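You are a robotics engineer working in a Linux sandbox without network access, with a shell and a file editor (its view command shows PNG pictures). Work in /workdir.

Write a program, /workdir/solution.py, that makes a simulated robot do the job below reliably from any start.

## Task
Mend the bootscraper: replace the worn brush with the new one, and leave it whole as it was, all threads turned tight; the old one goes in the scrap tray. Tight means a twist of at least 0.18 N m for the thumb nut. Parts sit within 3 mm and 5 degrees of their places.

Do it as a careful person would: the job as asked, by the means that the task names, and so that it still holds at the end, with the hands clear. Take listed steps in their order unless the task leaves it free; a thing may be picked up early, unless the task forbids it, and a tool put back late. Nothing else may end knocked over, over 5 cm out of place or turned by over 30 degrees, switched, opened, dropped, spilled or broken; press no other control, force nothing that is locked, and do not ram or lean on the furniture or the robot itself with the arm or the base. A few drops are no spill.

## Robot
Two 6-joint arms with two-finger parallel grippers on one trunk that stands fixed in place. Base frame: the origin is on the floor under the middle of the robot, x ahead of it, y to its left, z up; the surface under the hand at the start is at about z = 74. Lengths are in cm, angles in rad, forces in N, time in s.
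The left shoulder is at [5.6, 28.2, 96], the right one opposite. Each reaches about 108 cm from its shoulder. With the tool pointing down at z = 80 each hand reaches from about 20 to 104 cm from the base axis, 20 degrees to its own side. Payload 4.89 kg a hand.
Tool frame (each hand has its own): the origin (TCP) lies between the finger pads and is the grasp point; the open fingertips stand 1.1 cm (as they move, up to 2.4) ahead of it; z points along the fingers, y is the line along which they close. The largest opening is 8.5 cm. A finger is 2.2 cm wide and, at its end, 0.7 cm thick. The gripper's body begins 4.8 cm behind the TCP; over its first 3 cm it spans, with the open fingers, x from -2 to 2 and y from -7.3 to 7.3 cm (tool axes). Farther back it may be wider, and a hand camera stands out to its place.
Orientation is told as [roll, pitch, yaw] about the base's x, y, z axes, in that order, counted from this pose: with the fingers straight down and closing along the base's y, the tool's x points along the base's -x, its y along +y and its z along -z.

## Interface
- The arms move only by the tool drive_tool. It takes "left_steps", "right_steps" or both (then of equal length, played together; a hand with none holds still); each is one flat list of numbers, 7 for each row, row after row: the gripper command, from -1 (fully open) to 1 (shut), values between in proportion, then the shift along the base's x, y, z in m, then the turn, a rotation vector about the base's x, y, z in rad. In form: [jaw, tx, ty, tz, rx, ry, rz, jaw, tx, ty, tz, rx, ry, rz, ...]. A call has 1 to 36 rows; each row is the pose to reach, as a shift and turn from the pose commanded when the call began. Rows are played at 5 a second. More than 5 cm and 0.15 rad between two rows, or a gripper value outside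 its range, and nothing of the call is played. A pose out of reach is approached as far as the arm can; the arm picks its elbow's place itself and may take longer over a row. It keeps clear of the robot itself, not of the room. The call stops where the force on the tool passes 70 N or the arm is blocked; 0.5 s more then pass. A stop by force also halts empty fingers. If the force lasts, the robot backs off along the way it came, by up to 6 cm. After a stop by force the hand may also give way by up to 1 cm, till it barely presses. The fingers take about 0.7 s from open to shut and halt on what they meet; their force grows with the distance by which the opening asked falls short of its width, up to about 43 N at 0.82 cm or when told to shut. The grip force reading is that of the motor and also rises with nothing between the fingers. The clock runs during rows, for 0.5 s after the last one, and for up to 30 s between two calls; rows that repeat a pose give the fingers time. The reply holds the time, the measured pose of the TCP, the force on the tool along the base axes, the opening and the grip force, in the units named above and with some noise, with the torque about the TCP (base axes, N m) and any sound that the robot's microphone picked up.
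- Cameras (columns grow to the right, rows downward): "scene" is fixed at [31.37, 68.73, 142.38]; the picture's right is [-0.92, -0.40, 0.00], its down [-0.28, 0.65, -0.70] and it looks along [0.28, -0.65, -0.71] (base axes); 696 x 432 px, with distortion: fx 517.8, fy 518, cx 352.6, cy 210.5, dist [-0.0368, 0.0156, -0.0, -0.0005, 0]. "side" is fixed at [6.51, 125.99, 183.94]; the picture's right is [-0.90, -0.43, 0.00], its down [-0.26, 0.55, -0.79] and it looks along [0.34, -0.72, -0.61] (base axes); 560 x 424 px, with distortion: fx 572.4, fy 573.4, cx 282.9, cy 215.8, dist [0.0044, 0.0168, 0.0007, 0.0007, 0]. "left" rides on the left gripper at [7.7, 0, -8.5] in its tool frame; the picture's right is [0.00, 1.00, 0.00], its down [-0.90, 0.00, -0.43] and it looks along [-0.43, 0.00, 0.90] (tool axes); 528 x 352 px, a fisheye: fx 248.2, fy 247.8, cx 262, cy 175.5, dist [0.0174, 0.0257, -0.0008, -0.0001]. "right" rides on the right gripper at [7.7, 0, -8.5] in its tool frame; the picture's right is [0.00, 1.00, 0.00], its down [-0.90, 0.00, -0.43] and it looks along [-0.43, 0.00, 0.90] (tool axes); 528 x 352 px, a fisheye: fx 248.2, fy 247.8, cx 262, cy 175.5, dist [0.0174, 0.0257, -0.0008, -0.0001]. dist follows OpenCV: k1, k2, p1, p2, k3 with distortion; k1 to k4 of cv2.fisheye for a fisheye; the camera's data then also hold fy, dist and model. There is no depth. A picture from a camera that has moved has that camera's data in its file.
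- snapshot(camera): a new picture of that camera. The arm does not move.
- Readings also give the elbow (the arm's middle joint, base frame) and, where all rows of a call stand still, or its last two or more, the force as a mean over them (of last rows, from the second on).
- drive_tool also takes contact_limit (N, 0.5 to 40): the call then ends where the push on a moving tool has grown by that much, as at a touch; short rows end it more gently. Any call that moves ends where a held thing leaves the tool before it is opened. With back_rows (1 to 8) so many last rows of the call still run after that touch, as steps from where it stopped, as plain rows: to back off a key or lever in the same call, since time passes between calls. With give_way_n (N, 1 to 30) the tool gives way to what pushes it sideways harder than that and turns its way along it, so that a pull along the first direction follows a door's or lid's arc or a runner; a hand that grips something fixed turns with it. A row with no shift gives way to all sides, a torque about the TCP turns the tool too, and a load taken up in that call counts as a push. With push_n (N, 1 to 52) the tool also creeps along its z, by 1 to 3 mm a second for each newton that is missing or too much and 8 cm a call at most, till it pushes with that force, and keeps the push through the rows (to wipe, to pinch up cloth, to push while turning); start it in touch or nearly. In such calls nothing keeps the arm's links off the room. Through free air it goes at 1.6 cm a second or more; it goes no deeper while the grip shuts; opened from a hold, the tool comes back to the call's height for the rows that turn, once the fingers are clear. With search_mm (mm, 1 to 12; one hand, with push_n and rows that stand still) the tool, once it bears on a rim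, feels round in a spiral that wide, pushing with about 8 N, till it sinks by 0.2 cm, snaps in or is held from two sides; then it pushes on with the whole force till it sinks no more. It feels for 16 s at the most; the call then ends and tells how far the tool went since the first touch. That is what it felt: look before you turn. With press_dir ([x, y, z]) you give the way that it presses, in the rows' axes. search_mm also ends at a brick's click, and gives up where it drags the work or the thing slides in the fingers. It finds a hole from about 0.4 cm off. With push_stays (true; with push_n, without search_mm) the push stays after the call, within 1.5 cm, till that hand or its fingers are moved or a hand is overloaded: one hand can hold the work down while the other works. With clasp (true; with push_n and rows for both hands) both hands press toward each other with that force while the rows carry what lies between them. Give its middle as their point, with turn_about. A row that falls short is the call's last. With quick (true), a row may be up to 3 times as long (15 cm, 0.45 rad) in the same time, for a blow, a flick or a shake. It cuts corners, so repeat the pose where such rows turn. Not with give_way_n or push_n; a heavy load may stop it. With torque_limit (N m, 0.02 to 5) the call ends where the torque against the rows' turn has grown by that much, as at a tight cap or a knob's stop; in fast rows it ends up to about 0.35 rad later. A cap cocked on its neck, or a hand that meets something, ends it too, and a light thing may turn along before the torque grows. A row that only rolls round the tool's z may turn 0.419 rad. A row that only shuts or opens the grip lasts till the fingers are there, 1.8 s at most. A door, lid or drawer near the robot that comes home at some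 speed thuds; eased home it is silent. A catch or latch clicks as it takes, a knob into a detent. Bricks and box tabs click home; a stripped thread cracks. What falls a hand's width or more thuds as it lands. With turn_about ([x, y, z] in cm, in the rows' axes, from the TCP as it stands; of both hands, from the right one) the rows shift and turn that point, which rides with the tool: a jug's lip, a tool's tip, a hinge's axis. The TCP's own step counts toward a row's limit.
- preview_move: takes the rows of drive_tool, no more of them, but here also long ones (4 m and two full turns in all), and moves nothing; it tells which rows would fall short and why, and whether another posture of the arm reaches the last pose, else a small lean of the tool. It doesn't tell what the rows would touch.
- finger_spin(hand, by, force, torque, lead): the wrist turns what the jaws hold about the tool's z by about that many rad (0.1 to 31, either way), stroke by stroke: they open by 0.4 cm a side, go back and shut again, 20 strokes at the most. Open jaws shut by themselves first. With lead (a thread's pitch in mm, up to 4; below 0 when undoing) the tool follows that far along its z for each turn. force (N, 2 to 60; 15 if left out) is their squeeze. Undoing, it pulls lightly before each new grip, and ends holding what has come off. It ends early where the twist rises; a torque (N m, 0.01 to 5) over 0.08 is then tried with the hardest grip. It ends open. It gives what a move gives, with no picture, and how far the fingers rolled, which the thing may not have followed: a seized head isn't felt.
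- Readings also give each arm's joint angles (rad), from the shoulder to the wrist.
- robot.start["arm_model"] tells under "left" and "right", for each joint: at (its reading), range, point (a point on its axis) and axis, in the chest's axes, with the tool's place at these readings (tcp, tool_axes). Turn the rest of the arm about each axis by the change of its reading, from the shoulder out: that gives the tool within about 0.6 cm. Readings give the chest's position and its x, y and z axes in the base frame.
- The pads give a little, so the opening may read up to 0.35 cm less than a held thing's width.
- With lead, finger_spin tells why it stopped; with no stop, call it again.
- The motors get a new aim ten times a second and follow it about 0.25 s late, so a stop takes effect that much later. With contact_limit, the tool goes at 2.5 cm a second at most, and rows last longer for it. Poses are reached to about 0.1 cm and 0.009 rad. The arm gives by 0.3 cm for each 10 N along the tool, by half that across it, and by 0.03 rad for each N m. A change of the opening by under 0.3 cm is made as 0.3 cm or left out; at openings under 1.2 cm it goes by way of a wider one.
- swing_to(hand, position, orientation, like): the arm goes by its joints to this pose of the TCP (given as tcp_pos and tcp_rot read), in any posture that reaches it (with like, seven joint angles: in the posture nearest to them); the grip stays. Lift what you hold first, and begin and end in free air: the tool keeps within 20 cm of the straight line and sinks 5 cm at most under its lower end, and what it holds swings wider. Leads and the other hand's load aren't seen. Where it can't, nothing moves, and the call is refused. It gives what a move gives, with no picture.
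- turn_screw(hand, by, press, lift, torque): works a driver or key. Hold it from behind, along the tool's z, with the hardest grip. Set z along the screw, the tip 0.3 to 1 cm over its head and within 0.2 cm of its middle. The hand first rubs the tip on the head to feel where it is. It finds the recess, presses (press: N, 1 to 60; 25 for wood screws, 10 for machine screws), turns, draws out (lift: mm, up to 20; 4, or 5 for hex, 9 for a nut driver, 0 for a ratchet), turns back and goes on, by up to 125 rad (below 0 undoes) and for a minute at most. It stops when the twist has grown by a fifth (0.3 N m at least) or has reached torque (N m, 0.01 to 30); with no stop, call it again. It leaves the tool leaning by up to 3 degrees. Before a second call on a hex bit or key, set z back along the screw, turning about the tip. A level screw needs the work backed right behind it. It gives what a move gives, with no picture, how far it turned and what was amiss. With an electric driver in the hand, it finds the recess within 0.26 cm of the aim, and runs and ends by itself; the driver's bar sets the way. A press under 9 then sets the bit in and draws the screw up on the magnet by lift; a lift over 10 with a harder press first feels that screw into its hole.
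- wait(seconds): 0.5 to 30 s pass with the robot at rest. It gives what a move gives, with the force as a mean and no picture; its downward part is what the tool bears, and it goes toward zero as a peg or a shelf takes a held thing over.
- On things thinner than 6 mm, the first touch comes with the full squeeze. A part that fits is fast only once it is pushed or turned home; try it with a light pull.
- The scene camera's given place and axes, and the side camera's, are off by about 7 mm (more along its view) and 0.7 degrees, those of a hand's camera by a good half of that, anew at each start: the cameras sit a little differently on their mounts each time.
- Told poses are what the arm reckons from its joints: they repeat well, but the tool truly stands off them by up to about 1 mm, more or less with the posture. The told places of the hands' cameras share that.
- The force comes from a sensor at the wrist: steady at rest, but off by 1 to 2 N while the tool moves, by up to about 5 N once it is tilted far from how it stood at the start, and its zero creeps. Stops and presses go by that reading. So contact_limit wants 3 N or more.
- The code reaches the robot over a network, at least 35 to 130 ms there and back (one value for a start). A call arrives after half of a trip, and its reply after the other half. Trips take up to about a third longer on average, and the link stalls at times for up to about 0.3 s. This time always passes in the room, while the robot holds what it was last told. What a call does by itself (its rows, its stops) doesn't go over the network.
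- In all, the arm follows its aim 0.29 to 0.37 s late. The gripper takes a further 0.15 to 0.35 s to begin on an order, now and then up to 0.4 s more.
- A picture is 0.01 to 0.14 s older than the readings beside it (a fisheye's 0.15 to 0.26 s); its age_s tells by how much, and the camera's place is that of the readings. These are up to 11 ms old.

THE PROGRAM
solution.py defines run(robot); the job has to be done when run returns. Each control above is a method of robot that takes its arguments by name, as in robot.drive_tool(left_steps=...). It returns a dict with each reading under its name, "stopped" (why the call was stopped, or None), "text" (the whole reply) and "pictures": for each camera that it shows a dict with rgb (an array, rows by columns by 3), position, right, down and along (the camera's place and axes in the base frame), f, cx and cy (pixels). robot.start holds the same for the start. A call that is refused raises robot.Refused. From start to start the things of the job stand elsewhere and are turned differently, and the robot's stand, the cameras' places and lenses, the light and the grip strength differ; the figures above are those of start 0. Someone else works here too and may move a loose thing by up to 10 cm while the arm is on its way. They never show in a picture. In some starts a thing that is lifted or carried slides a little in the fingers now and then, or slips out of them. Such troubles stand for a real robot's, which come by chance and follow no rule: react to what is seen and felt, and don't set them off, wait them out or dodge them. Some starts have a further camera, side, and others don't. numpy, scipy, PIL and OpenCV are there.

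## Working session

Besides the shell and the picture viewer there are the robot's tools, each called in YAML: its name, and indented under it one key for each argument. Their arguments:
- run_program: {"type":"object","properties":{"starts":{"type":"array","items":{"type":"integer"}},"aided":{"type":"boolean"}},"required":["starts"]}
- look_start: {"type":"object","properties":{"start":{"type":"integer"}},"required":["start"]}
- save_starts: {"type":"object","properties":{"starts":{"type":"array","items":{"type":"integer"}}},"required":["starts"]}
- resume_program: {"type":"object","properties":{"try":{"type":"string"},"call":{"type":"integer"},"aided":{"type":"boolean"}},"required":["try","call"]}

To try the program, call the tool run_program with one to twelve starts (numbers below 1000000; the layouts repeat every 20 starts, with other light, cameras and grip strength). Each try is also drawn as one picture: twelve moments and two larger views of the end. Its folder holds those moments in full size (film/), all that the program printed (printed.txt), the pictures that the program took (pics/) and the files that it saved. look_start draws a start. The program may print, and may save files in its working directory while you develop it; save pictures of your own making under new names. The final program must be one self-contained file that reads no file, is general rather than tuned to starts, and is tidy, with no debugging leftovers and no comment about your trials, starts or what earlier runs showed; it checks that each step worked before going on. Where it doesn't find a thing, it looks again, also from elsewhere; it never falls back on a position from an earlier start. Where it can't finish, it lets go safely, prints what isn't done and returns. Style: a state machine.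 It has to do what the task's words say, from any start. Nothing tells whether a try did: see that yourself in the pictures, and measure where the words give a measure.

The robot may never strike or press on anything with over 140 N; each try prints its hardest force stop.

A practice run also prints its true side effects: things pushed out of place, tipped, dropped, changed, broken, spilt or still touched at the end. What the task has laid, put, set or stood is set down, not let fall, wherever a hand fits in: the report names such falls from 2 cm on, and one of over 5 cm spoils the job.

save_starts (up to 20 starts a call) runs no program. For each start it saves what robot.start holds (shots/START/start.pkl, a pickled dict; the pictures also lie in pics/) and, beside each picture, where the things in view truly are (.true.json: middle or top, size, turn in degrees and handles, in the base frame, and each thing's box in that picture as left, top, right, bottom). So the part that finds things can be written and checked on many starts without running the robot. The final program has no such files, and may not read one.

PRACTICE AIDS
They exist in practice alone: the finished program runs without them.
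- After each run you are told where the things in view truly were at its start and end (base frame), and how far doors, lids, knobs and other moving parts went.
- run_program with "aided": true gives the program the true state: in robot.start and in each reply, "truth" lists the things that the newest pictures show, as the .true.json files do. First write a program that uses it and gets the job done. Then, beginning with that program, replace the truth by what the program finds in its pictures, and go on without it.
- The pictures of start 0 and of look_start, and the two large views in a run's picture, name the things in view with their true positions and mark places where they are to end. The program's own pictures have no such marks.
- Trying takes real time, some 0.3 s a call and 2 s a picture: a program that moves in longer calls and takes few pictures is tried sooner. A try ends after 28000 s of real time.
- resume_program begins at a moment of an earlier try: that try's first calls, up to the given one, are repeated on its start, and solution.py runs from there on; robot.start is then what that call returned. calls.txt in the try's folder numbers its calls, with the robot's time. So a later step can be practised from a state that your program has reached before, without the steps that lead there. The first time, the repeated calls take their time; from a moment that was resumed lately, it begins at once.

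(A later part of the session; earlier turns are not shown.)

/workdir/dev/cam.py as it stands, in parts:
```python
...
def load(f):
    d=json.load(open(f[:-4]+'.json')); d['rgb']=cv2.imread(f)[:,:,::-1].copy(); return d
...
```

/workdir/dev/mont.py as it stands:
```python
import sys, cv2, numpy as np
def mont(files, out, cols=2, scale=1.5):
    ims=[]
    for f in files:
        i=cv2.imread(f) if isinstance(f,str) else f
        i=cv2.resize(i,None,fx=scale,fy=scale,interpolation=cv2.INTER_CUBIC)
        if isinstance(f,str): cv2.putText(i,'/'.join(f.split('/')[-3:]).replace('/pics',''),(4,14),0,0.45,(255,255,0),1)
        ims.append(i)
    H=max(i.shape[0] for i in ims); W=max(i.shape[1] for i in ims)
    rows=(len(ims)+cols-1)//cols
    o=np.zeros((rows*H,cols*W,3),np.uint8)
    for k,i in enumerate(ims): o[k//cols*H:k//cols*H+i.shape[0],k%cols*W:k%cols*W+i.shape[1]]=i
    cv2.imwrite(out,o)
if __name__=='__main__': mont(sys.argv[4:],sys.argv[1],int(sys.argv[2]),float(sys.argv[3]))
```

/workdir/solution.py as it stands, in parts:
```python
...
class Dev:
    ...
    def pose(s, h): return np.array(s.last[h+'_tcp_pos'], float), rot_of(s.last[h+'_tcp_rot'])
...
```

```bash
cd /workdir
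mkdir -p src; cat > dev/arm0.py <<'EOF'
import numpy as np, cv2, pickle
from scipy.spatial.transform import Rotation
UP = np.array([0.0, 0.0, 1.0])
TOOL_DOWN = np.diag([-1.0, 1.0, -1.0])
def wrap(a): return (a + np.pi) % (2 * np.pi) - np.pi
def heading(a): return np.array([np.cos(a), np.sin(a), 0.0])
def euler(a): return Rotation.from_euler('xyz', a).as_matrix()
LOG=[]
class Arm:
    def __init__(s, robot, name, state):
        s.robot, s.name, s.state, s.jaw = robot, name, state, -1.0
        s.base = np.array(robot.start['arm_model'][name]['point'][0][:2]) if 'arm_model' in robot.start else np.array([6, 42 if name=='left' else -42.])
    def read(s, k): return s.state[s.name + '_' + k]
    @property
    def pos(s): return np.array(s.read('tcp_pos'), float)
    def azimuth(s, p):
        d = np.asarray(p[:2]) - s.base
        return np.arctan2(d[1], d[0]) + np.sign(s.base[1]) * np.arcsin(min(1, 13.3 / np.hypot(*d)))
    def unwrap(s, p, yaw):
        a = s.azimuth(p); return a + wrap(yaw - a)
    @property
    def angles(s):
        r = np.array(s.read('tcp_rot'), float); r[2] = s.unwrap(s.pos, r[2]); return r
    def call(s, rows, **kw):
        flat = [float(x) for r in rows for x in (s.jaw, *(np.asarray(r[0]) / 100), *r[1])]
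        rep = s.robot.drive_tool(**{s.name + '_steps': flat}, **kw); s.state.update(rep)
        if rep['stopped']: print('   STOP', s.name, rep['clock'], rep['stopped'][:200], s.pos, s.read('force'), s.read('gripper_width'))
        return rep['stopped']
    def go(s, p, yaw=None, pitch=0.0, step=4.0, turn=0.13, rest=0, **kw):
        p0, a0 = s.pos, s.angles; p = np.asarray(p, float)
        a1 = np.array([0, pitch, a0[2] if yaw is None else s.unwrap(p, yaw)])
        n = int(max(1, np.ceil(max(np.linalg.norm(p - p0) / step, np.linalg.norm(a1 - a0) / turn))))
        path = [(p0 + (p - p0) * t, euler(a0 + (a1 - a0) * t)) for t in [i / n for i in range(n + 1)] + [1] * rest]
        for k in range(0, len(path) - 1, 22):
            q, Q = path[k]
            stop = s.call([(x - q, Rotation.from_matrix(X @ Q.T).as_rotvec()) for x, X in path[k + 1:k + 23]], **kw)
            if stop: return stop
    def exact(s, p, yaw, pitch=0.0):
        for k in range(3):
            d = np.asarray(p) - s.pos; w = Rotation.from_matrix(euler([0, pitch, yaw]) @ euler(s.angles).T).as_rotvec()
            print('   exact', k, np.round(d, 3), np.round(w, 4))
            if np.linalg.norm(d[:2]) < 0.025 and abs(d[2]) < 0.06 and np.abs(w).max() < 0.002: break
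            s.call([(d + 0.3 * UP, w), (d, w)])
    def grip(s, width=None):
        s.jaw = 1.0 if width is None else max(-1.0, 1 - width / 4.255)
        return s.call([(np.zeros(3), np.zeros(3))] * 2)
    def look(s, tag, cam=None):
        rep = s.robot.snapshot(camera=cam or s.name); pic = rep['pictures'][cam or s.name]
        s.state['truth'] = rep.get('truth', [])
        LOG.append(dict(tag=tag, cam=cam or s.name, pic=pic, truth=s.state['truth'], pos=s.pos, angles=s.angles, width=s.read('gripper_width'), clock=s.state['clock']))
        return pic
EOF
cat > dev/e6.py <<'EOF'
def run(robot):
    st = dict(robot.start); L, R = Arm(robot,'left',st), Arm(robot,'right',st)
    K = {}
    def upd(show=()):
        for t in st['truth']:
            if 'centre' in t:
                o=K.get(t['name'])
                if o and t['name'] not in show and (np.linalg.norm(np.subtract(o['centre'],t['centre']))>0.3): print('MOVED', st['clock'], t['name'], o['centre'], o['yaw'], t['centre'], t['yaw'])
                K[t['name']] = t
                if t['name'] in show: print('  T', st['clock'], t['name'], t['centre'], t['yaw'], t['tilt'])
    def P(n): return np.array(K[n]['centre'])*[1,1,0], np.radians(K[n]['yaw'])
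    upd()
    try:
        def calib(A):
            c, y = P('scraper frame'); u = heading(y)
            ac = min((y+np.pi/2, y-np.pi/2), key=lambda a: abs(wrap(a-A.azimuth(c))))
            for tag, cam, yaw, pitch in (('over', c-5*heading(ac)+112*UP, ac, 0), ('tilt', c+100*UP, ac, 0.44), ('plus', c-10*u+100*UP, y, 0), ('across', c-6*heading(ac)+98*UP, ac, 0), ('minus', c+10*u+100*UP, y+np.pi, 0)):
                p = cam - euler([0,pitch,yaw]) @ TOOL_DOWN @ [7.7,0,-8.5]
                A.go(p, yaw, pitch, rest=1); A.look(tag); upd()
        R.go([50,-45,108],0); 
        L.go(L.pos*[1,1,0]+106*UP); calib(L)
        c, y = P('scraper frame'); u = heading(y)
        L.go(c-8.8*u+91*UP, y, rest=1); L.grip(6); L.go(c-8.8*u+83*UP, y, rest=1); L.look('worn_near'); upd()
        L.go(c-8.8*u+95*UP)
        t, ty = P('scrap tray'); ty = min((ty, ty+np.pi), key=lambda a: abs(wrap(a)))
        L.go(t+100*UP, y, rest=1); L.look('tray'); upd()
        L.go([50,45,108],0); calib(R)
        c, y = P('scraper frame'); u = heading(y)
        R.go(c+11.5*u+91*UP, y+np.pi); R.grip(4.5); R.go(c+11.5*u+84*UP, rest=1); R.look('nut_near'); upd(); R.go(c+11.5*u+95*UP); R.grip(8.5)
        for rep in range(2):
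            b, by = P('new brush'); by = min((by, by+np.pi), key=lambda a: abs(wrap(a-0.8)))
            R.go(b-3*heading(by)+99*UP, by, rest=1); R.look('brush_high'); upd()
            for k in range(3):
                b, by = P('new brush'); by = min((by, by+np.pi), key=lambda a: abs(wrap(a-0.8)))
                g = b-8.8*heading(by); z=K['new brush']['foot_top_z'][0]
                R.go(g+90*UP, by); R.grip(6.5); R.go(g+83*UP, by, rest=1); R.look('brush_near'); upd()
                if np.linalg.norm(P('new brush')[0]-b)<0.2: break
            R.go(g+(z+2.5)*UP, step=1, contact_limit=8); R.grip(); R.look('held0'); upd(['new brush'])
            R.go(g+82*UP, step=1.5, rest=1); R.look('held1'); upd(['new brush']); print(R.pos, R.read('gripper_width'), R.read('finger_force'))
            if R.read('gripper_width')<3: break
            R.go(g+89.5*UP, step=2); R.go(c+8.8*u+89.5*UP, y+np.pi, step=2.5, turn=0.1); R.go(c+8.8*u+85*UP, step=2); R.exact(c+8.8*u+85*UP, y+np.pi)
            R.look('held_frame'); upd(['new brush']); print(R.pos, R.read('gripper_width'))
            if R.read('gripper_width')<3: break
            R.go(c+8.8*u+89.5*UP, step=2); R.go(g+89.5*UP, by, step=2.5, turn=0.1); R.go(g+80*UP, step=2, rest=1); R.look('held2'); upd(['new brush']); print(R.pos, R.read('gripper_width'))
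            if R.read('gripper_width')<3: break
            R.go(g+(z+2.4)*UP, step=0.4, contact_limit=4); R.grip(6.5); R.go(g+90*UP)
        R.grip(8.5); R.go(R.pos*[1,1,0]+100*UP, rest=1); R.look('end'); upd(['new brush'])
    finally:
        pickle.dump(LOG, open('log.pkl','wb'))
EOF
cat dev/arm0.py dev/e6.py > solution.py
```

```text
(no output)
```

run_program:
  starts: [0,1,2,3,4,5,6,7,8,9,10,17]
  aided: true

```text
start 0: the program ran to its end; ended at 137 s after 90 calls; force stops 0; side effects: none; picture: runs/008_start0/film.png
truly, at the start (base frame, cm): scraper frame middle [60.2, 5.3, 79.8], turned -98.0 degrees; new brush middle [58.1, -24.5, 76.6], turned -123.0 degrees; thumb nut middle [58.6, -6.1, 79.0], turned -98.0 degrees; worn brush middle [60.2, 5.3, 78.6], turned -98.0 degrees; scrap tray top [64.2, 34.0, 75.0], turned -2.0 degrees; scrap tray middle [64.2, 34.0, 75.9], turned -2.0 degrees; scraper kit board middle [63.4, 8.0, 74.3], turned -92.0 degrees
truly, at the end (base frame, cm): scraper frame middle [60.2, 5.3, 79.8], turned -98.0 degrees; new brush middle [58.1, -24.5, 76.6], turned -123.0 degrees; thumb nut middle [58.6, -6.1, 79.0], turned -98.0 degrees; worn brush middle [60.2, 5.3, 78.6], turned -98.0 degrees; scrap tray top [64.2, 34.0, 75.0], turned -2.0 degrees; scrap tray middle [64.2, 34.0, 75.9], turned -2.0 degrees
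  T 73.7 new brush [58.1, -24.6, 76.6] -123.0 0
  T 75.8 new brush [58.1, -24.6, 81.6] -123.0 0
[ 53.27 -31.9   81.98] 4.0 42.3
   exact 0 [ 0.005 -0.004  0.01 ] [ 0.0023  0.0017 -0.0018]
   exact 1 [0.005 0.016 0.03 ] [-0.0023 -0.0017 -0.0018]
   exact 2 [-0.005  0.026  0.   ] [-0.0023 -0.0017 -0.0018]
  T 86.0 new brush [60.3, 5.3, 84.6] -98.0 0
[59.05 -3.39 85.03] 4.0
  T 92.5 new brush [58.1, -24.5, 79.6] -123.0 0
[ 53.34 -31.83  80.04] 4.0
   STOP right 95.3 stopped in row 8 (right hand): the force on the tool changed by as much as was asked; the commanded pose now lies on the row's line, as far along as the tool got [ 53.39 -31.89  77.06] [-1.7, -0.2, 2.3] 4.0
MOVED 100.2 new brush [58.1, -24.5, 79.6] -123.0 [58.1, -24.5, 76.6] -123.0
  T 109.4 new brush [58.1, -24.5, 76.6] -123.0 0
  T 111.3 new brush [58.1, -24.5, 81.4] -123.0 0
[ 53.31 -31.88  81.93] 4.0 42.8
   exact 0 [0.005 0.046 0.02 ] [-0.0017  0.0023 -0.0018]
   exact 1 [ 0.055 -0.064  0.   ] [0.0033 0.0016 0.0062]
   exact 2 [-0.015  0.026 -0.05 ] [-0.0025 -0.0037 -0.0018]
  T 121.4 new brush [60.2, 5.2, 84.4] -98.0 0
[58.99 -3.43 84.94] 4.0
  T 128.0 new brush [58.1, -24.5, 79.4] -123.0 0
[ 53.32 -31.83  80.  ] 4.0
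   STOP right 130.8 stopped in row 8 (right hand): the force on the tool changed by as much as was asked; the commanded pose now lies on the row's line, as far along as the tool got [ 53.35 -31.88  77.13] [-0.4, 0.5, 0.1] 4.0
  T 137.2 new brush [58.1, -24.5, 76.6] -123.0 0

start 1: the program ran to its end; ended at 128 s after 90 calls; force stops 0; side effects: none; picture: runs/008_start1/film.png
truly, at the start (base frame, cm): scraper frame middle [59.5, -12.2, 79.8], turned -105.0 degrees; new brush middle [60.3, -45.3, 76.6], turned 69.0 degrees; thumb nut middle [56.5, -23.3, 79.0], turned -105.0 degrees; worn brush middle [59.5, -12.2, 78.6], turned -105.0 degrees; scrap tray top [61.0, 13.5, 75.0], turned 0.0 degrees; scrap tray middle [61.0, 13.5, 75.9], turned 0.0 degrees; scraper kit board middle [61.1, -12.5, 74.3], turned -90.0 degrees; scraper leaflet middle [89.0, -5.1, 87.3], turned -93.0 degrees
truly, at the end (base frame, cm): scraper frame middle [59.5, -12.2, 79.8], turned -105.0 degrees; new brush middle [60.2, -45.2, 76.6], turned 69.0 degrees; thumb nut middle [56.5, -23.3, 79.0], turned -105.0 degrees; worn brush middle [59.5, -12.2, 78.6], turned -105.0 degrees; scrap tray top [61.0, 13.5, 75.0], turned 0.0 degrees
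  T 66.9 new brush [60.3, -45.3, 76.6] 69.0 0
  T 68.6 new brush [60.3, -45.4, 81.5] 69.0 0
[ 57.15 -53.56  82.02] 4.02 36.1
   exact 0 [ 0.052  0.03  -0.04 ] [0.0008 0.0029 0.004 ]
   exact 1 [-0.088 -0.04   0.02 ] [-0.0037 -0.0021 -0.006 ]
   exact 2 [ 0.002  0.04  -0.01 ] [ 0.0011 -0.0034  0.004 ]
  T 78.1 new brush [59.5, -12.2, 84.5] 74.0 0
[ 57.16 -20.67  85.01] 4.02
  T 84.8 new brush [60.3, -45.2, 79.5] 69.0 0
[ 57.17 -53.45  80.03] 4.02
   STOP right 87.4 stopped in row 8 (right hand): the force on the tool changed by as much as was asked; the commanded pose now lies on the row's line, as far along as the tool got [ 57.14 -53.45  77.12] [0.2, 0.1, -0.6] 4.02
MOVED 91.8 new brush [60.3, -45.2, 79.5] 69.0 [60.3, -45.3, 76.6] 69.0
  T 100.9 new brush [60.3, -45.3, 76.6] 69.0 0
  T 102.8 new brush [60.3, -45.3, 81.5] 69.0 0
[ 57.13 -53.55  82.01] 4.02 36.7
   exact 0 [-0.028 -0.01  -0.08 ] [-0.0048  0.0013 -0.003 ]
   exact 1 [-0.028  0.01   0.04 ] [0.    0.    0.005]
   exact 2 [ 0.022 -0.04  -0.03 ] [ 0.0029 -0.0008 -0.003 ]
  T 112.3 new brush [59.5, -12.2, 84.5] 75.0 0
[ 57.23 -20.74  84.98] 4.02
  T 118.9 new brush [60.3, -45.3, 79.5] 69.0 0
[ 57.16 -53.53  80.  ] 4.02
  T 127.7 new brush [60.2, -45.2, 76.6] 69.0 0

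start 2: the program ran to its end; ended at 140 s after 89 calls; force stops 0; side effects: none; picture: runs/008_start2/film.png
truly, at the start (base frame, cm): scraper frame middle [59.0, -9.0, 79.8], turned -93.0 degrees; new brush middle [54.2, -31.1, 76.6], turned -176.0 degrees; thumb nut middle [58.4, -20.5, 79.0], turned -93.0 degrees; worn brush middle [59.0, -9.0, 78.6], turned -93.0 degrees; scrap tray top [59.9, 20.9, 75.0], turned 0.0 degrees; scrap tray middle [59.9, 20.9, 75.9], turned 0.0 degrees; scraper kit board middle [59.8, -5.1, 74.3], turned -90.0 degrees; scraper leaflet middle [90.1, -3.9, 87.3], turned -90.0 degrees
truly, at the end (base frame, cm): scraper frame middle [59.0, -9.0, 79.8], turned -93.0 degrees; new brush middle [54.2, -31.1, 76.6], turned -176.0 degrees; thumb nut middle [58.4, -20.5, 79.0], turned -93.0 degrees; worn brush middle [59.0, -9.0, 78.6], turned -93.0 degrees; scrap tray top [59.9, 20.9, 75.0], turned 0.0 degrees; scraper kit board middle [59.8, -5.1, 74.3], turned -90.0 degrees; scrap tray middle [59.9, 20.9, 75.9], turned 0.0 degrees
  T 73.9 new brush [54.2, -31.1, 76.6] -176.0 0
  T 76.0 new brush [54.1, -31.1, 81.5] -176.0 0
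[ 45.4  -31.7   81.99] 4.01 30.2
   exact 0 [-0.031  0.022 -0.07 ] [-0.0001 -0.002  -0.0016]
   exact 1 [-0.051  0.032  0.   ] [-0.0001 -0.002  -0.0016]
   exact 2 [-0.001  0.012  0.04 ] [-0.0001 -0.002  -0.0016]
  T 85.3 new brush [59.0, -9.1, 84.4] -93.0 0
[ 58.54 -17.8   84.96] 4.01
  T 92.7 new brush [54.1, -31.0, 79.5] -176.0 0
[ 45.38 -31.67  80.03] 4.01
   STOP right 95.5 stopped in row 8 (right hand): the force on the tool changed by as much as was asked; the commanded pose now lies on the row's line, as far along as the tool got [ 45.46 -31.72  77.09] [0.3, 0.0, -0.5] 4.01
MOVED 100.5 new brush [54.1, -31.0, 79.5] -176.0 [54.2, -31.1, 76.6] -176.0
  T 110.5 new brush [54.1, -31.1, 76.6] -176.0 0
  T 112.4 new brush [54.1, -31.1, 81.5] -176.0 0
[ 45.39 -31.71  81.99] 4.01 30.1
   exact 0 [ 0.019  0.012 -0.04 ] [ 0.0049 -0.0023 -0.0036]
   exact 1 [ 0.019  0.022 -0.04 ] [0.0021 0.0019 0.0054]
   exact 2 [-0.011 -0.038  0.04 ] [-0.0041 -0.0018 -0.0036]
  T 123.3 new brush [59.0, -9.1, 84.6] -92.0 0
[ 58.56 -17.79  85.02] 4.01
  T 130.7 new brush [54.0, -31.1, 79.6] -176.0 0
[ 45.37 -31.7   80.  ] 4.01
   STOP right 133.5 stopped in row 8 (right hand): the force on the tool changed by as much as was asked; the commanded pose now lies on the row's line, as far along as the tool got [ 45.48 -31.74  77.06] [-1.8, -0.2, 4.3] 4.01
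  T 140.1 new brush [54.2, -31.1, 76.6] -176.0 0

start 3: the program ran to its end; ended at 132 s after 90 calls; force stops 0; side effects: none; picture: runs/008_start3/film.png
truly, at the start (base frame, cm): scraper frame middle [58.7, -5.3, 79.8], turned -83.0 degrees; new brush middle [55.9, -30.2, 76.6], turned -174.0 degrees; thumb nut middle [60.2, -16.7, 79.0], turned -83.0 degrees; worn brush middle [58.7, -5.3, 78.6], turned -83.0 degrees; scrap tray top [56.1, 24.0, 75.0], turned 2.0 degrees; scrap tray middle [56.1, 24.0, 75.9], turned 2.0 degrees; scraper leaflet middle [88.3, -11.7, 87.3], turned -95.0 degrees; scraper kit board middle [56.9, -2.0, 74.3], turned -88.0 degrees
truly, at the end (base frame, cm): scraper frame middle [58.7, -5.3, 79.8], turned -83.0 degrees; new brush middle [55.8, -30.0, 76.6], turned -174.0 degrees; thumb nut middle [60.2, -16.7, 79.0], turned -83.0 degrees; worn brush middle [58.7, -5.3, 78.6], turned -83.0 degrees; scrap tray top [56.1, 24.0, 75.0], turned 2.0 degrees; scrap tray middle [56.1, 24.0, 75.9], turned 2.0 degrees; scraper kit board middle [56.9, -2.0, 74.3], turned -88.0 degrees
  T 68.9 new brush [55.9, -30.2, 76.6] -174.0 0
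  T 70.6 new brush [55.9, -30.2, 81.5] -174.0 0
[ 47.12 -31.13  82.06] 4.0 36.3
   exact 0 [ 0.052 -0.004  0.06 ] [ 0.0002 -0.002  -0.005 ]
   exact 1 [0.022 0.016 0.01 ] [ 0.0042 -0.0015 -0.005 ]
   exact 2 [-0.048 -0.074  0.   ] [0.0015 0.0042 0.004 ]
  T 80.5 new brush [58.6, -5.3, 84.5] -83.0 0
[ 59.75 -14.06  85.08] 4.0
  T 87.7 new brush [55.9, -30.1, 79.5] -174.0 0
[ 47.13 -31.1   80.02] 4.0
   STOP right 90.3 stopped in row 8 (right hand): the force on the tool changed by as much as was asked; the commanded pose now lies on the row's line, as far along as the tool got [ 47.09 -31.14  77.12] [-0.7, 0.1, 3.6] 4.0
MOVED 95.1 new brush [55.9, -30.1, 79.5] -174.0 [55.9, -30.1, 76.6] -174.0
  T 104.2 new brush [55.8, -30.1, 76.6] -174.0 0
  T 105.9 new brush [55.9, -30.1, 81.5] -174.0 0
[ 47.18 -31.01  82.01] 4.0 36.7
   exact 0 [-0.058  0.046  0.03 ] [ 0.0022 -0.0017  0.002 ]
   exact 1 [-0.008  0.006 -0.01 ] [ 0.0022 -0.0017  0.002 ]
   exact 2 [ 0.002  0.016 -0.01 ] [-0.0025  0.0037 -0.007 ]
  T 116.1 new brush [58.6, -5.3, 84.5] -83.0 0
[ 59.77 -14.03  85.03] 4.0
  T 123.3 new brush [55.9, -30.0, 79.5] -174.0 0
[ 47.18 -31.04  80.05] 4.0
   STOP right 125.9 stopped in row 8 (right hand): the force on the tool changed by as much as was asked; the commanded pose now lies on the row's line, as far along as the tool got [ 47.16 -31.    77.12] [-0.5, 0.6, 2.0] 4.0
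  T 132.0 new brush [55.8, -30.0, 76.6] -174.0 0

start 4: the program ran to its end; ended at 138 s after 90 calls; force stops 0; side effects: none; picture: runs/008_start4/film.png
truly, at the start (base frame, cm): scraper frame middle [63.1, 0.4, 79.8], turned -81.0 degrees; new brush middle [59.6, -21.3, 76.6], turned 0.0 degrees; thumb nut middle [65.0, -11.0, 79.0], turned -81.0 degrees; worn brush middle [63.1, 0.4, 78.6], turned -81.0 degrees; scrap tray top [64.5, 27.8, 75.0], turned -1.0 degrees; scrap tray middle [64.5, 27.8, 75.9], turned -1.0 degrees; scraper kit board middle [64.2, 1.8, 74.3], turned -91.0 degrees
truly, at the end (base frame, cm): scraper frame middle [63.1, 0.4, 79.8], turned -81.0 degrees; new brush middle [59.5, -21.2, 76.6], turned 0.0 degrees; thumb nut middle [65.0, -11.0, 79.0], turned -81.0 degrees; worn brush middle [63.1, 0.4, 78.6], turned -81.0 degrees; scrap tray top [64.5, 27.8, 75.0], turned -1.0 degrees; scraper kit board middle [64.2, 1.8, 74.3], turned -91.0 degrees; scrap tray middle [64.5, 27.8, 75.9], turned -1.0 degrees
  T 71.4 new brush [59.6, -21.3, 76.6] 0.0 0
MOVED 71.4 lower bracket [66.5, -25.3, 35.9] -90.0 [66.5, -30.9, 35.9] 90.0
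  T 73.2 new brush [59.6, -21.3, 81.4] 0.0 1
[ 50.74 -21.33  81.97] 4.0 33.9
   exact 0 [ 0.007 -0.112  0.03 ] [-0.0015 -0.0033  0.0019]
   exact 1 [ 0.067  0.098 -0.07 ] [-0.0015 -0.0033  0.0019]
   exact 2 [-0.083 -0.032  0.05 ] [ 0.0064  0.0041 -0.0071]
  T 84.2 new brush [63.1, 0.4, 84.5] 99.0 0
[64.46 -8.29 85.03] 4.0
  T 91.9 new brush [59.7, -21.3, 79.5] 0.0 0
[ 50.83 -21.31  80.  ] 4.0
   STOP right 94.6 stopped in row 8 (right hand): the force on the tool changed by as much as was asked; the commanded pose now lies on the row's line, as far along as the tool got [ 50.79 -21.32  77.15] [1.2, -0.1, -0.8] 4.0
MOVED 99.2 new brush [59.7, -21.3, 79.5] 0.0 [59.6, -21.3, 76.6] 0.0
  T 108.6 new brush [59.6, -21.3, 76.6] 0.0 0
MOVED 108.6 lower bracket [66.5, -30.9, 35.9] 90.0 [66.5, -25.3, 35.9] -90.0
MOVED 108.6 lower bracket [66.5, -25.3, 35.9] -90.0 [66.5, -30.9, 35.9] 90.0
  T 110.4 new brush [59.5, -21.3, 81.5] 0.0 0
[ 50.74 -21.31  82.02] 4.0 33.7
   exact 0 [-0.003  0.028 -0.02 ] [ 0.0045  0.0037 -0.0011]
   exact 1 [-0.033 -0.052  0.03 ] [ 0.0057 -0.0042 -0.0021]
   exact 2 [-0.003 -0.012  0.01 ] [-0.003  -0.0005 -0.0021]
  T 121.2 new brush [63.1, 0.4, 84.6] 99.0 0
[64.48 -8.28 85.04] 4.0
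  T 128.9 new brush [59.6, -21.3, 79.5] 0.0 0
[ 50.81 -21.36  79.99] 4.0
   STOP right 131.6 stopped in row 8 (right hand): the force on the tool changed by as much as was asked; the commanded pose now lies on the row's line, as far along as the tool got [ 50.75 -21.27  77.11] [0.9, 0.5, -0.6] 4.0
  T 138.0 new brush [59.5, -21.2, 76.6] 0.0 0

start 5: the program ran to its end; ended at 136 s after 89 calls; force stops 0; side effects: none; picture: runs/008_start5/film.png
truly, at the start (base frame, cm): scraper frame middle [82.6, -6.3, 79.8], turned -85.0 degrees; new brush middle [74.5, -31.1, 76.6], turned -6.0 degrees; thumb nut middle [83.6, -17.8, 79.0], turned -85.0 degrees; worn brush middle [82.6, -6.3, 78.6], turned -85.0 degrees; scrap tray top [79.6, 17.4, 75.0], turned 0.0 degrees; scrap tray middle [79.6, 17.4, 75.9], turned 0.0 degrees; scraper kit board middle [79.5, -8.6, 74.3], turned -90.0 degrees
truly, at the end (base frame, cm): scraper frame middle [82.6, -6.3, 79.8], turned -85.0 degrees; new brush middle [74.5, -31.1, 76.6], turned -6.0 degrees; thumb nut middle [83.6, -17.8, 79.0], turned -85.0 degrees; worn brush middle [82.6, -6.3, 78.6], turned -85.0 degrees; scrap tray top [79.6, 17.4, 75.0], turned 0.0 degrees; scraper kit board middle [79.5, -8.6, 74.3], turned -90.0 degrees
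  T 66.7 new brush [74.5, -31.1, 76.6] -6.0 0
  T 68.7 new brush [74.4, -31.1, 81.4] -6.0 0
[ 65.73 -30.2   81.94] 4.0 36.6
   exact 0 [-0.013  0.003 -0.07 ] [0.0026 0.0042 0.0021]
   exact 1 [-0.013 -0.007 -0.01 ] [-0.0033 -0.0073 -0.007 ]
   exact 2 [-0.023  0.023  0.01 ] [0.0028 0.0023 0.0011]
  T 79.7 new brush [82.6, -6.3, 84.5] 95.0 0
[ 83.39 -15.08  84.99] 4.0
  T 87.6 new brush [74.5, -31.1, 79.5] -6.0 0
[ 65.75 -30.13  80.01] 4.0
   STOP right 90.5 stopped in row 8 (right hand): the force on the tool changed by as much as was asked; the commanded pose now lies on the row's line, as far along as the tool got [ 65.72 -30.21  77.16] [0.5, 0.2, 0.2] 4.0
MOVED 95.3 new brush [74.5, -31.1, 79.5] -6.0 [74.4, -31.1, 76.6] -6.0
  T 105.1 new brush [74.4, -31.1, 76.6] -6.0 0
  T 107.0 new brush [74.5, -31.1, 81.4] -6.0 0
[ 65.68 -30.19  81.98] 4.0 36.2
   exact 0 [-0.043 -0.027 -0.08 ] [ 0.0022 -0.0018 -0.0019]
   exact 1 [ 0.067  0.043 -0.03 ] [ 0.0023 -0.0028 -0.0019]
   exact 2 [-0.093  0.003 -0.01 ] [-0.004  -0.0003  0.0071]
  T 118.3 new brush [82.5, -6.3, 84.4] 95.0 0
[ 83.3  -15.12  84.96] 4.0
  T 126.2 new brush [74.4, -31.1, 79.5] -6.0 0
[ 65.61 -30.2   80.02] 4.0
   STOP right 129.2 stopped in row 8 (right hand): the force on the tool changed by as much as was asked; the commanded pose now lies on the row's line, as far along as the tool got [ 65.69 -30.14  77.11] [0.6, -0.2, 0.1] 4.0
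  T 135.9 new brush [74.5, -31.1, 76.6] -6.0 0

start 6: the program ran to its end; ended at 90 s after 62 calls; force stops 0; side effects: none; picture: runs/008_start6/film.png
truly, at the start (base frame, cm): scraper frame middle [58.4, -6.8, 79.8], turned -81.0 degrees; new brush middle [57.1, -26.9, 76.6], turned -2.0 degrees; thumb nut middle [60.3, -18.2, 79.0], turned -81.0 degrees; worn brush middle [58.4, -6.8, 78.6], turned -81.0 degrees; scrap tray top [58.6, 24.1, 75.0], turned -2.0 degrees; scrap tray middle [58.6, 24.1, 75.9], turned -2.0 degrees; scraper leaflet middle [89.2, 7.0, 87.3], turned -100.0 degrees; scraper kit board middle [57.8, -1.9, 74.3], turned -92.0 degrees
truly, at the end (base frame, cm): scraper frame middle [58.4, -6.8, 79.8], turned -81.0 degrees; new brush middle [56.9, -26.9, 76.6], turned -2.0 degrees; thumb nut middle [60.3, -18.2, 79.0], turned -81.0 degrees; worn brush middle [58.4, -6.8, 78.6], turned -81.0 degrees; scrap tray top [58.6, 24.1, 75.0], turned -2.0 degrees; scraper kit board middle [57.8, -1.9, 74.3], turned -92.0 degrees; scrap tray middle [58.6, 24.1, 75.9], turned -2.0 degrees
  T 68.7 new brush [57.1, -26.9, 76.6] -2.0 0
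  T 70.4 new brush [57.0, -26.9, 81.5] -2.0 0
[ 48.21 -26.58  81.99] 4.0 32.5
   exact 0 [-0.033  0.008  0.02 ] [ 0.0023 -0.0017 -0.0001]
   exact 1 [-0.033  0.018  0.01 ] [ 0.0023 -0.0017 -0.0001]
   exact 2 [ 0.047 -0.002 -0.04 ] [ 0.0023 -0.0017 -0.0001]
  T 80.6 new brush [58.3, -6.7, 84.5] 99.0 0
[ 59.79 -15.41  84.96] 4.0
   STOP right 86.6 stopped in row 1 (right hand): the held thing left the tool; the commanded pose is now the measured one [ 48.25 -26.58  89.33] [0.2, 0.1, -0.8] 0.0
  T 86.6 new brush [56.9, -26.9, 76.6] -2.0 0
[ 48.25 -26.58  89.33] 0.0
  T 90.2 new brush [56.9, -26.9, 76.6] -2.0 0

start 7: the program ran to its end; ended at 126 s after 87 calls; force stops 0; side effects: none; picture: runs/008_start7/film.png
truly, at the start (base frame, cm): scraper frame middle [58.1, -6.2, 79.8], turned -92.0 degrees; new brush middle [54.1, -31.3, 76.6], turned -172.0 degrees; thumb nut middle [57.7, -17.7, 79.0], turned -92.0 degrees; worn brush middle [58.1, -6.2, 78.6], turned -92.0 degrees; scrap tray top [61.1, 25.9, 75.0], turned 0.0 degrees; scrap tray middle [61.1, 25.9, 75.9], turned 0.0 degrees; scraper kit board middle [60.9, -0.1, 74.3], turned -90.0 degrees
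truly, at the end (base frame, cm): scraper frame middle [58.1, -6.2, 79.8], turned -92.0 degrees; new brush middle [54.0, -31.2, 76.6], turned -172.0 degrees; thumb nut middle [57.7, -17.7, 79.0], turned -92.0 degrees; worn brush middle [58.1, -6.2, 78.6], turned -92.0 degrees; scrap tray top [61.1, 25.9, 75.0], turned 0.0 degrees; scrap tray middle [61.1, 25.9, 75.9], turned 0.0 degrees; scraper kit board middle [60.9, -0.1, 74.3], turned -90.0 degrees
  T 69.1 new brush [54.1, -31.3, 76.6] -172.0 0
  T 70.8 new brush [54.1, -31.3, 81.5] -172.0 0
[ 45.39 -32.54  82.01] 4.0 35.2
   exact 0 [-0.007  0.005  0.05 ] [-0.0001 -0.002   0.0009]
  T 77.3 new brush [58.1, -6.3, 84.4] -92.0 0
[ 57.8  -15.    84.95] 4.0
  T 83.9 new brush [54.0, -31.2, 79.4] -171.0 0
[ 45.34 -32.54  79.94] 4.0
MOVED 90.7 new brush [54.0, -31.2, 79.4] -171.0 [54.1, -31.2, 76.6] -171.0
  T 99.1 new brush [54.1, -31.2, 76.6] -171.0 0
  T 100.9 new brush [54.0, -31.3, 81.5] -171.0 0
[ 45.37 -32.6   81.98] 4.0 34.8
   exact 0 [ 0.023 -0.015  0.02 ] [-0.0021 -0.0039  0.0039]
   exact 1 [-0.057  0.015 -0.05 ] [ 0.0019 -0.0031 -0.0071]
   exact 2 [ 0.073  0.065 -0.01 ] [0.0021 0.0029 0.0019]
  T 110.5 new brush [58.2, -6.2, 84.5] -93.0 0
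[ 57.82 -14.92  85.03] 4.0
  T 117.2 new brush [54.0, -31.3, 79.4] -172.0 0
[ 45.38 -32.58  79.97] 4.0
   STOP right 119.8 stopped in row 8 (right hand): the force on the tool changed by as much as was asked; the commanded pose now lies on the row's line, as far along as the tool got [ 45.39 -32.55  77.15] [0.3, 0.1, 0.5] 4.0
  T 125.8 new brush [54.0, -31.2, 76.6] -172.0 0

start 8: the program ran to its end; ended at 129 s after 90 calls; force stops 0; side effects: none; picture: runs/008_start8/film.png
truly, at the start (base frame, cm): scraper frame middle [50.8, -14.9, 79.8], turned -90.0 degrees; new brush middle [48.9, -39.7, 76.6], turned 29.0 degrees; thumb nut middle [50.8, -26.4, 79.0], turned -90.0 degrees; worn brush middle [50.8, -14.9, 78.6], turned -90.0 degrees; scrap tray top [53.5, 13.1, 75.0], turned 2.0 degrees; scrap tray middle [53.5, 13.1, 75.9], turned 2.0 degrees; scraper kit board middle [54.6, -12.9, 74.3], turned -88.0 degrees
truly, at the end (base frame, cm): scraper frame middle [50.8, -14.9, 79.8], turned -90.0 degrees; new brush middle [49.0, -39.8, 76.6], turned 29.0 degrees; thumb nut middle [50.8, -26.4, 79.0], turned -90.0 degrees; worn brush middle [50.8, -14.9, 78.6], turned -90.0 degrees; scrap tray top [53.5, 13.1, 75.0], turned 2.0 degrees; scraper kit board middle [54.6, -12.9, 74.3], turned -88.0 degrees
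  T 68.4 new brush [48.9, -39.6, 76.6] 29.0 0
  T 70.2 new brush [48.9, -39.7, 81.5] 29.0 0
[ 41.23 -44.    82.02] 4.01 39.4
   exact 0 [-0.05 -0.02 -0.03] [ 0.     -0.004  -0.0012]
   exact 1 [-0.03 -0.01 -0.01] [ 0.     -0.004  -0.0012]
   exact 2 [ 0.03 -0.05  0.01] [-0.002  -0.     -0.0012]
  T 79.4 new brush [50.8, -14.9, 84.5] 90.0 0
[ 50.8  -23.7   84.97] 4.01
  T 85.7 new brush [48.9, -39.7, 79.5] 29.0 0
[ 41.18 -43.95  79.99] 4.01
   STOP right 88.3 stopped in row 8 (right hand): the force on the tool changed by as much as was asked; the commanded pose now lies on the row's line, as far along as the tool got [ 41.24 -43.96  77.11] [-0.3, 0.3, 0.5] 4.01
MOVED 93.1 new brush [48.9, -39.7, 79.5] 29.0 [49.0, -39.7, 76.6] 29.0
  T 102.6 new brush [49.0, -39.8, 76.6] 29.0 0
  T 104.4 new brush [48.9, -39.7, 81.6] 29.0 0
[ 41.27 -43.95  81.98] 4.01 39.5
   exact 0 [-0.04  0.02 -0.03] [-0.     -0.003   0.0048]
   exact 1 [ 0.01 -0.02  0.05] [ 0.003  -0.003  -0.0032]
   exact 2 [ 0.03 -0.03 -0.05] [ 0.002   0.004  -0.0032]
  T 113.6 new brush [50.9, -15.0, 84.6] 89.0 0
[ 50.83 -23.76  84.98] 4.01
  T 119.9 new brush [49.0, -39.8, 79.6] 29.0 1
[ 41.33 -43.97  80.05] 4.01
   STOP right 122.5 stopped in row 8 (right hand): the force on the tool changed by as much as was asked; the commanded pose now lies on the row's line, as far along as the tool got [ 41.28 -43.95  77.05] [0.3, 0.4, 1.1] 4.01
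  T 128.9 new brush [49.0, -39.8, 76.6] 29.0 0

start 9: the program ran to its end; ended at 79 s after 51 calls; force stops 0; side effects: none; picture: runs/008_start9/film.png
truly, at the start (base frame, cm): scraper frame middle [73.2, -3.1, 79.8], turned -92.0 degrees; new brush middle [72.4, -36.6, 76.6], turned 38.0 degrees; thumb nut middle [72.8, -14.6, 79.0], turned -92.0 degrees; worn brush middle [73.2, -3.1, 78.6], turned -92.0 degrees; scrap tray top [70.7, 19.0, 75.0], turned -3.0 degrees; scrap tray middle [70.7, 19.0, 75.9], turned -3.0 degrees; scraper kit board middle [69.5, -7.0, 74.3], turned -93.0 degrees
truly, at the end (base frame, cm): scraper frame middle [73.2, -3.1, 79.8], turned -92.0 degrees; new brush middle [72.4, -36.7, 76.6], turned 38.0 degrees; thumb nut middle [72.8, -14.6, 79.0], turned -92.0 degrees; worn brush middle [73.2, -3.1, 78.6], turned -92.0 degrees; scrap tray top [70.7, 19.0, 75.0], turned -3.0 degrees; scraper kit board middle [69.5, -7.0, 74.3], turned -93.0 degrees
  T 73.0 new brush [72.4, -36.6, 76.6] 38.0 0
   STOP right 74.6 stopped in row 5 (right hand): the held thing left the tool; the commanded pose is now the measured one [ 65.51 -42.04  81.99] [0.9, -0.5, -0.1] 0.93
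  T 74.6 new brush [72.4, -36.7, 76.6] 38.0 0
[ 65.51 -42.04  81.99] 0.93 1.8
  T 78.7 new brush [72.4, -36.7, 76.6] 38.0 0

start 10: the program ran to its end; ended at 129 s after 90 calls; force stops 0; side effects: none; picture: runs/008_start10/film.png
truly, at the start (base frame, cm): scraper frame middle [63.8, -7.1, 79.8], turned -85.0 degrees; new brush middle [65.4, -36.5, 76.6], turned -174.0 degrees; thumb nut middle [64.9, -18.5, 79.0], turned -85.0 degrees; worn brush middle [63.8, -7.1, 78.6], turned -85.0 degrees; scrap tray top [66.7, 23.8, 75.0], turned 2.0 degrees; scrap tray middle [66.7, 23.8, 75.9], turned 2.0 degrees; scraper kit board middle [67.7, -2.1, 74.3], turned -88.0 degrees
truly, at the end (base frame, cm): scraper frame middle [63.8, -7.1, 79.8], turned -85.0 degrees; new brush middle [65.3, -36.5, 76.6], turned -174.0 degrees; thumb nut middle [64.9, -18.5, 79.0], turned -85.0 degrees; worn brush middle [63.8, -7.1, 78.6], turned -85.0 degrees; scrap tray top [66.7, 23.8, 75.0], turned 2.0 degrees; scrap tray middle [66.7, 23.8, 75.9], turned 2.0 degrees
  T 67.3 new brush [65.4, -36.5, 76.6] -174.0 0
  T 69.1 new brush [65.4, -36.5, 81.5] -174.0 1
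[ 56.68 -37.47  82.03] 4.0 33.2
   exact 0 [-0.033 -0.007 -0.04 ] [0.0016 0.0052 0.0021]
   exact 1 [-0.033  0.013  0.01 ] [-0.0037 -0.0033  0.0021]
   exact 2 [-0.013  0.023 -0.01 ] [ 0.0003 -0.003  -0.0069]
  T 78.9 new brush [63.8, -7.1, 84.5] -85.0 1
[ 64.55 -15.83  85.01] 4.0
  T 85.9 new brush [65.3, -36.5, 79.6] -174.0 0
[ 56.64 -37.47  80.02] 4.0
MOVED 92.6 new brush [65.3, -36.5, 79.6] -174.0 [65.3, -36.5, 76.6] -174.0
  T 101.6 new brush [65.3, -36.5, 76.6] -174.0 0
  T 103.3 new brush [65.3, -36.4, 81.6] -174.0 0
[ 56.64 -37.39  82.05] 4.0 33.0
   exact 0 [ 0.047  0.063 -0.06 ] [-0.0006  0.007   0.0021]
   exact 1 [-0.043 -0.017  0.07 ] [ 0.0043 -0.0036  0.0021]
   exact 2 [ 0.007 -0.007 -0.09 ] [-0.0016 -0.0042  0.0021]
  T 113.1 new brush [63.8, -7.1, 84.5] -85.0 0
[ 64.56 -15.88  84.94] 4.0
  T 120.2 new brush [65.2, -36.5, 79.5] -174.0 0
[ 56.55 -37.42  79.96] 4.0
   STOP right 122.8 stopped in row 8 (right hand): the force on the tool changed by as much as was asked; the commanded pose now lies on the row's line, as far along as the tool got [ 56.55 -37.44  77.07] [0.5, 1.4, 0.2] 4.0
  T 128.8 new brush [65.3, -36.5, 76.6] -174.0 0

start 17: the program ran to its end; ended at 140 s after 90 calls; force stops 0; side effects: none; picture: runs/008_start17/film.png
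truly, at the start (base frame, cm): scraper frame middle [74.7, 5.1, 79.8], turned -40.0 degrees; new brush middle [91.9, -18.6, 76.6], turned 59.0 degrees; thumb nut middle [83.5, -2.3, 79.0], turned -40.0 degrees; worn brush middle [74.7, 5.1, 78.6], turned -40.0 degrees; scrap tray top [59.3, 22.2, 75.0], turned 48.0 degrees; scrap tray middle [59.3, 22.2, 75.9], turned 48.0 degrees; scraper kit board middle [78.6, 4.6, 74.3], turned -42.0 degrees
truly, at the end (base frame, cm): scraper frame middle [74.7, 5.1, 79.8], turned -40.0 degrees; new brush middle [92.0, -18.6, 76.6], turned 59.0 degrees; thumb nut middle [83.5, -2.3, 79.0], turned -40.0 degrees; worn brush middle [74.7, 5.1, 78.6], turned -40.0 degrees; scrap tray top [59.3, 22.2, 75.0], turned 48.0 degrees; scrap tray middle [59.3, 22.2, 75.9], turned 48.0 degrees; scraper kit board middle [78.6, 4.6, 74.3], turned -42.0 degrees
  T 73.1 new brush [91.9, -18.6, 76.6] 59.0 0
  T 75.0 new brush [91.9, -18.6, 81.4] 59.0 0
[ 87.33 -26.17  81.97] 4.0 40.4
   exact 0 [-0.039 -0.007  0.05 ] [-0.0015  0.0013  0.0045]
   exact 1 [0.051 0.013 0.1  ] [-0.0032 -0.0038 -0.0035]
   exact 2 [-0.009  0.003 -0.1  ] [-0.0005 -0.0022 -0.0035]
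  T 85.5 new brush [74.7, 5.0, 84.4] 140.0 0
[81.47 -0.54 84.98] 4.0
  T 92.7 new brush [91.9, -18.6, 79.4] 59.0 0
[ 87.38 -26.11  79.97] 4.0
   STOP right 95.9 stopped in row 8 (right hand): the force on the tool changed by as much as was asked; the commanded pose now lies on the row's line, as far along as the tool got [ 87.41 -26.11  77.12] [1.7, 0.2, 0.1] 4.0
MOVED 100.6 new brush [91.9, -18.6, 79.4] 59.0 [91.9, -18.6, 76.6] 59.0
  T 110.5 new brush [91.9, -18.6, 76.6] 59.0 0
  T 112.4 new brush [91.9, -18.6, 81.5] 59.0 0
[ 87.35 -26.08  81.97] 4.0 40.5
   exact 0 [-0.069 -0.037 -0.06 ] [ 0.0028  0.0002 -0.0005]
   exact 1 [0.041 0.003 0.02 ] [ 0.0028  0.0002 -0.0005]
   exact 2 [0.021 0.073 0.03 ] [-0.0042 -0.0004 -0.0005]
  T 123.0 new brush [74.8, 5.1, 84.5] 140.0 0
[81.53 -0.5  85.02] 4.0
  T 130.3 new brush [91.9, -18.6, 79.5] 59.0 0
[ 87.37 -26.12  79.96] 4.0
  T 139.5 new brush [92.0, -18.6, 76.6] 59.0 0
```

```bash
cd /workdir
cat > dev/data.py <<'EOF'
import pickle, glob, numpy as np, cv2, sys
sys.path.insert(0,'/workdir/dev'); sys.path.insert(0,'/workdir')
from mont import mont
S=[0,1,2,3,4,5,6,7,8,9,10,17]
def log(s, run='008'): return pickle.load(open(f'/workdir/runs/{run}_start{s}/log.pkl','rb'))
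def bgr(p): return p['rgb'][:,:,::-1].copy()
def tr(e,n):
    for t in e['truth']:
        if t['name']==n and 'centre' in t: return t
EOF
python3 - <<'EOF'
import sys; sys.path.insert(0,'dev')
from data import *
ims=[]
for s in S:
    L=log(s)
    ims.append(bgr([e for e in L if e['tag']=='over' and e['cam']=='left'][0]['pic']))
    ims.append(bgr([e for e in L if e['tag']=='over' and e['cam']=='right'][0]['pic']))
mont([i[:230] for i in ims],'v/a.png',4,0.75)
mont([bgr(e['pic']) for e in log(2)[5:21]],'v/b.png',4,0.75)
EOF
```

```text
(no output)
```

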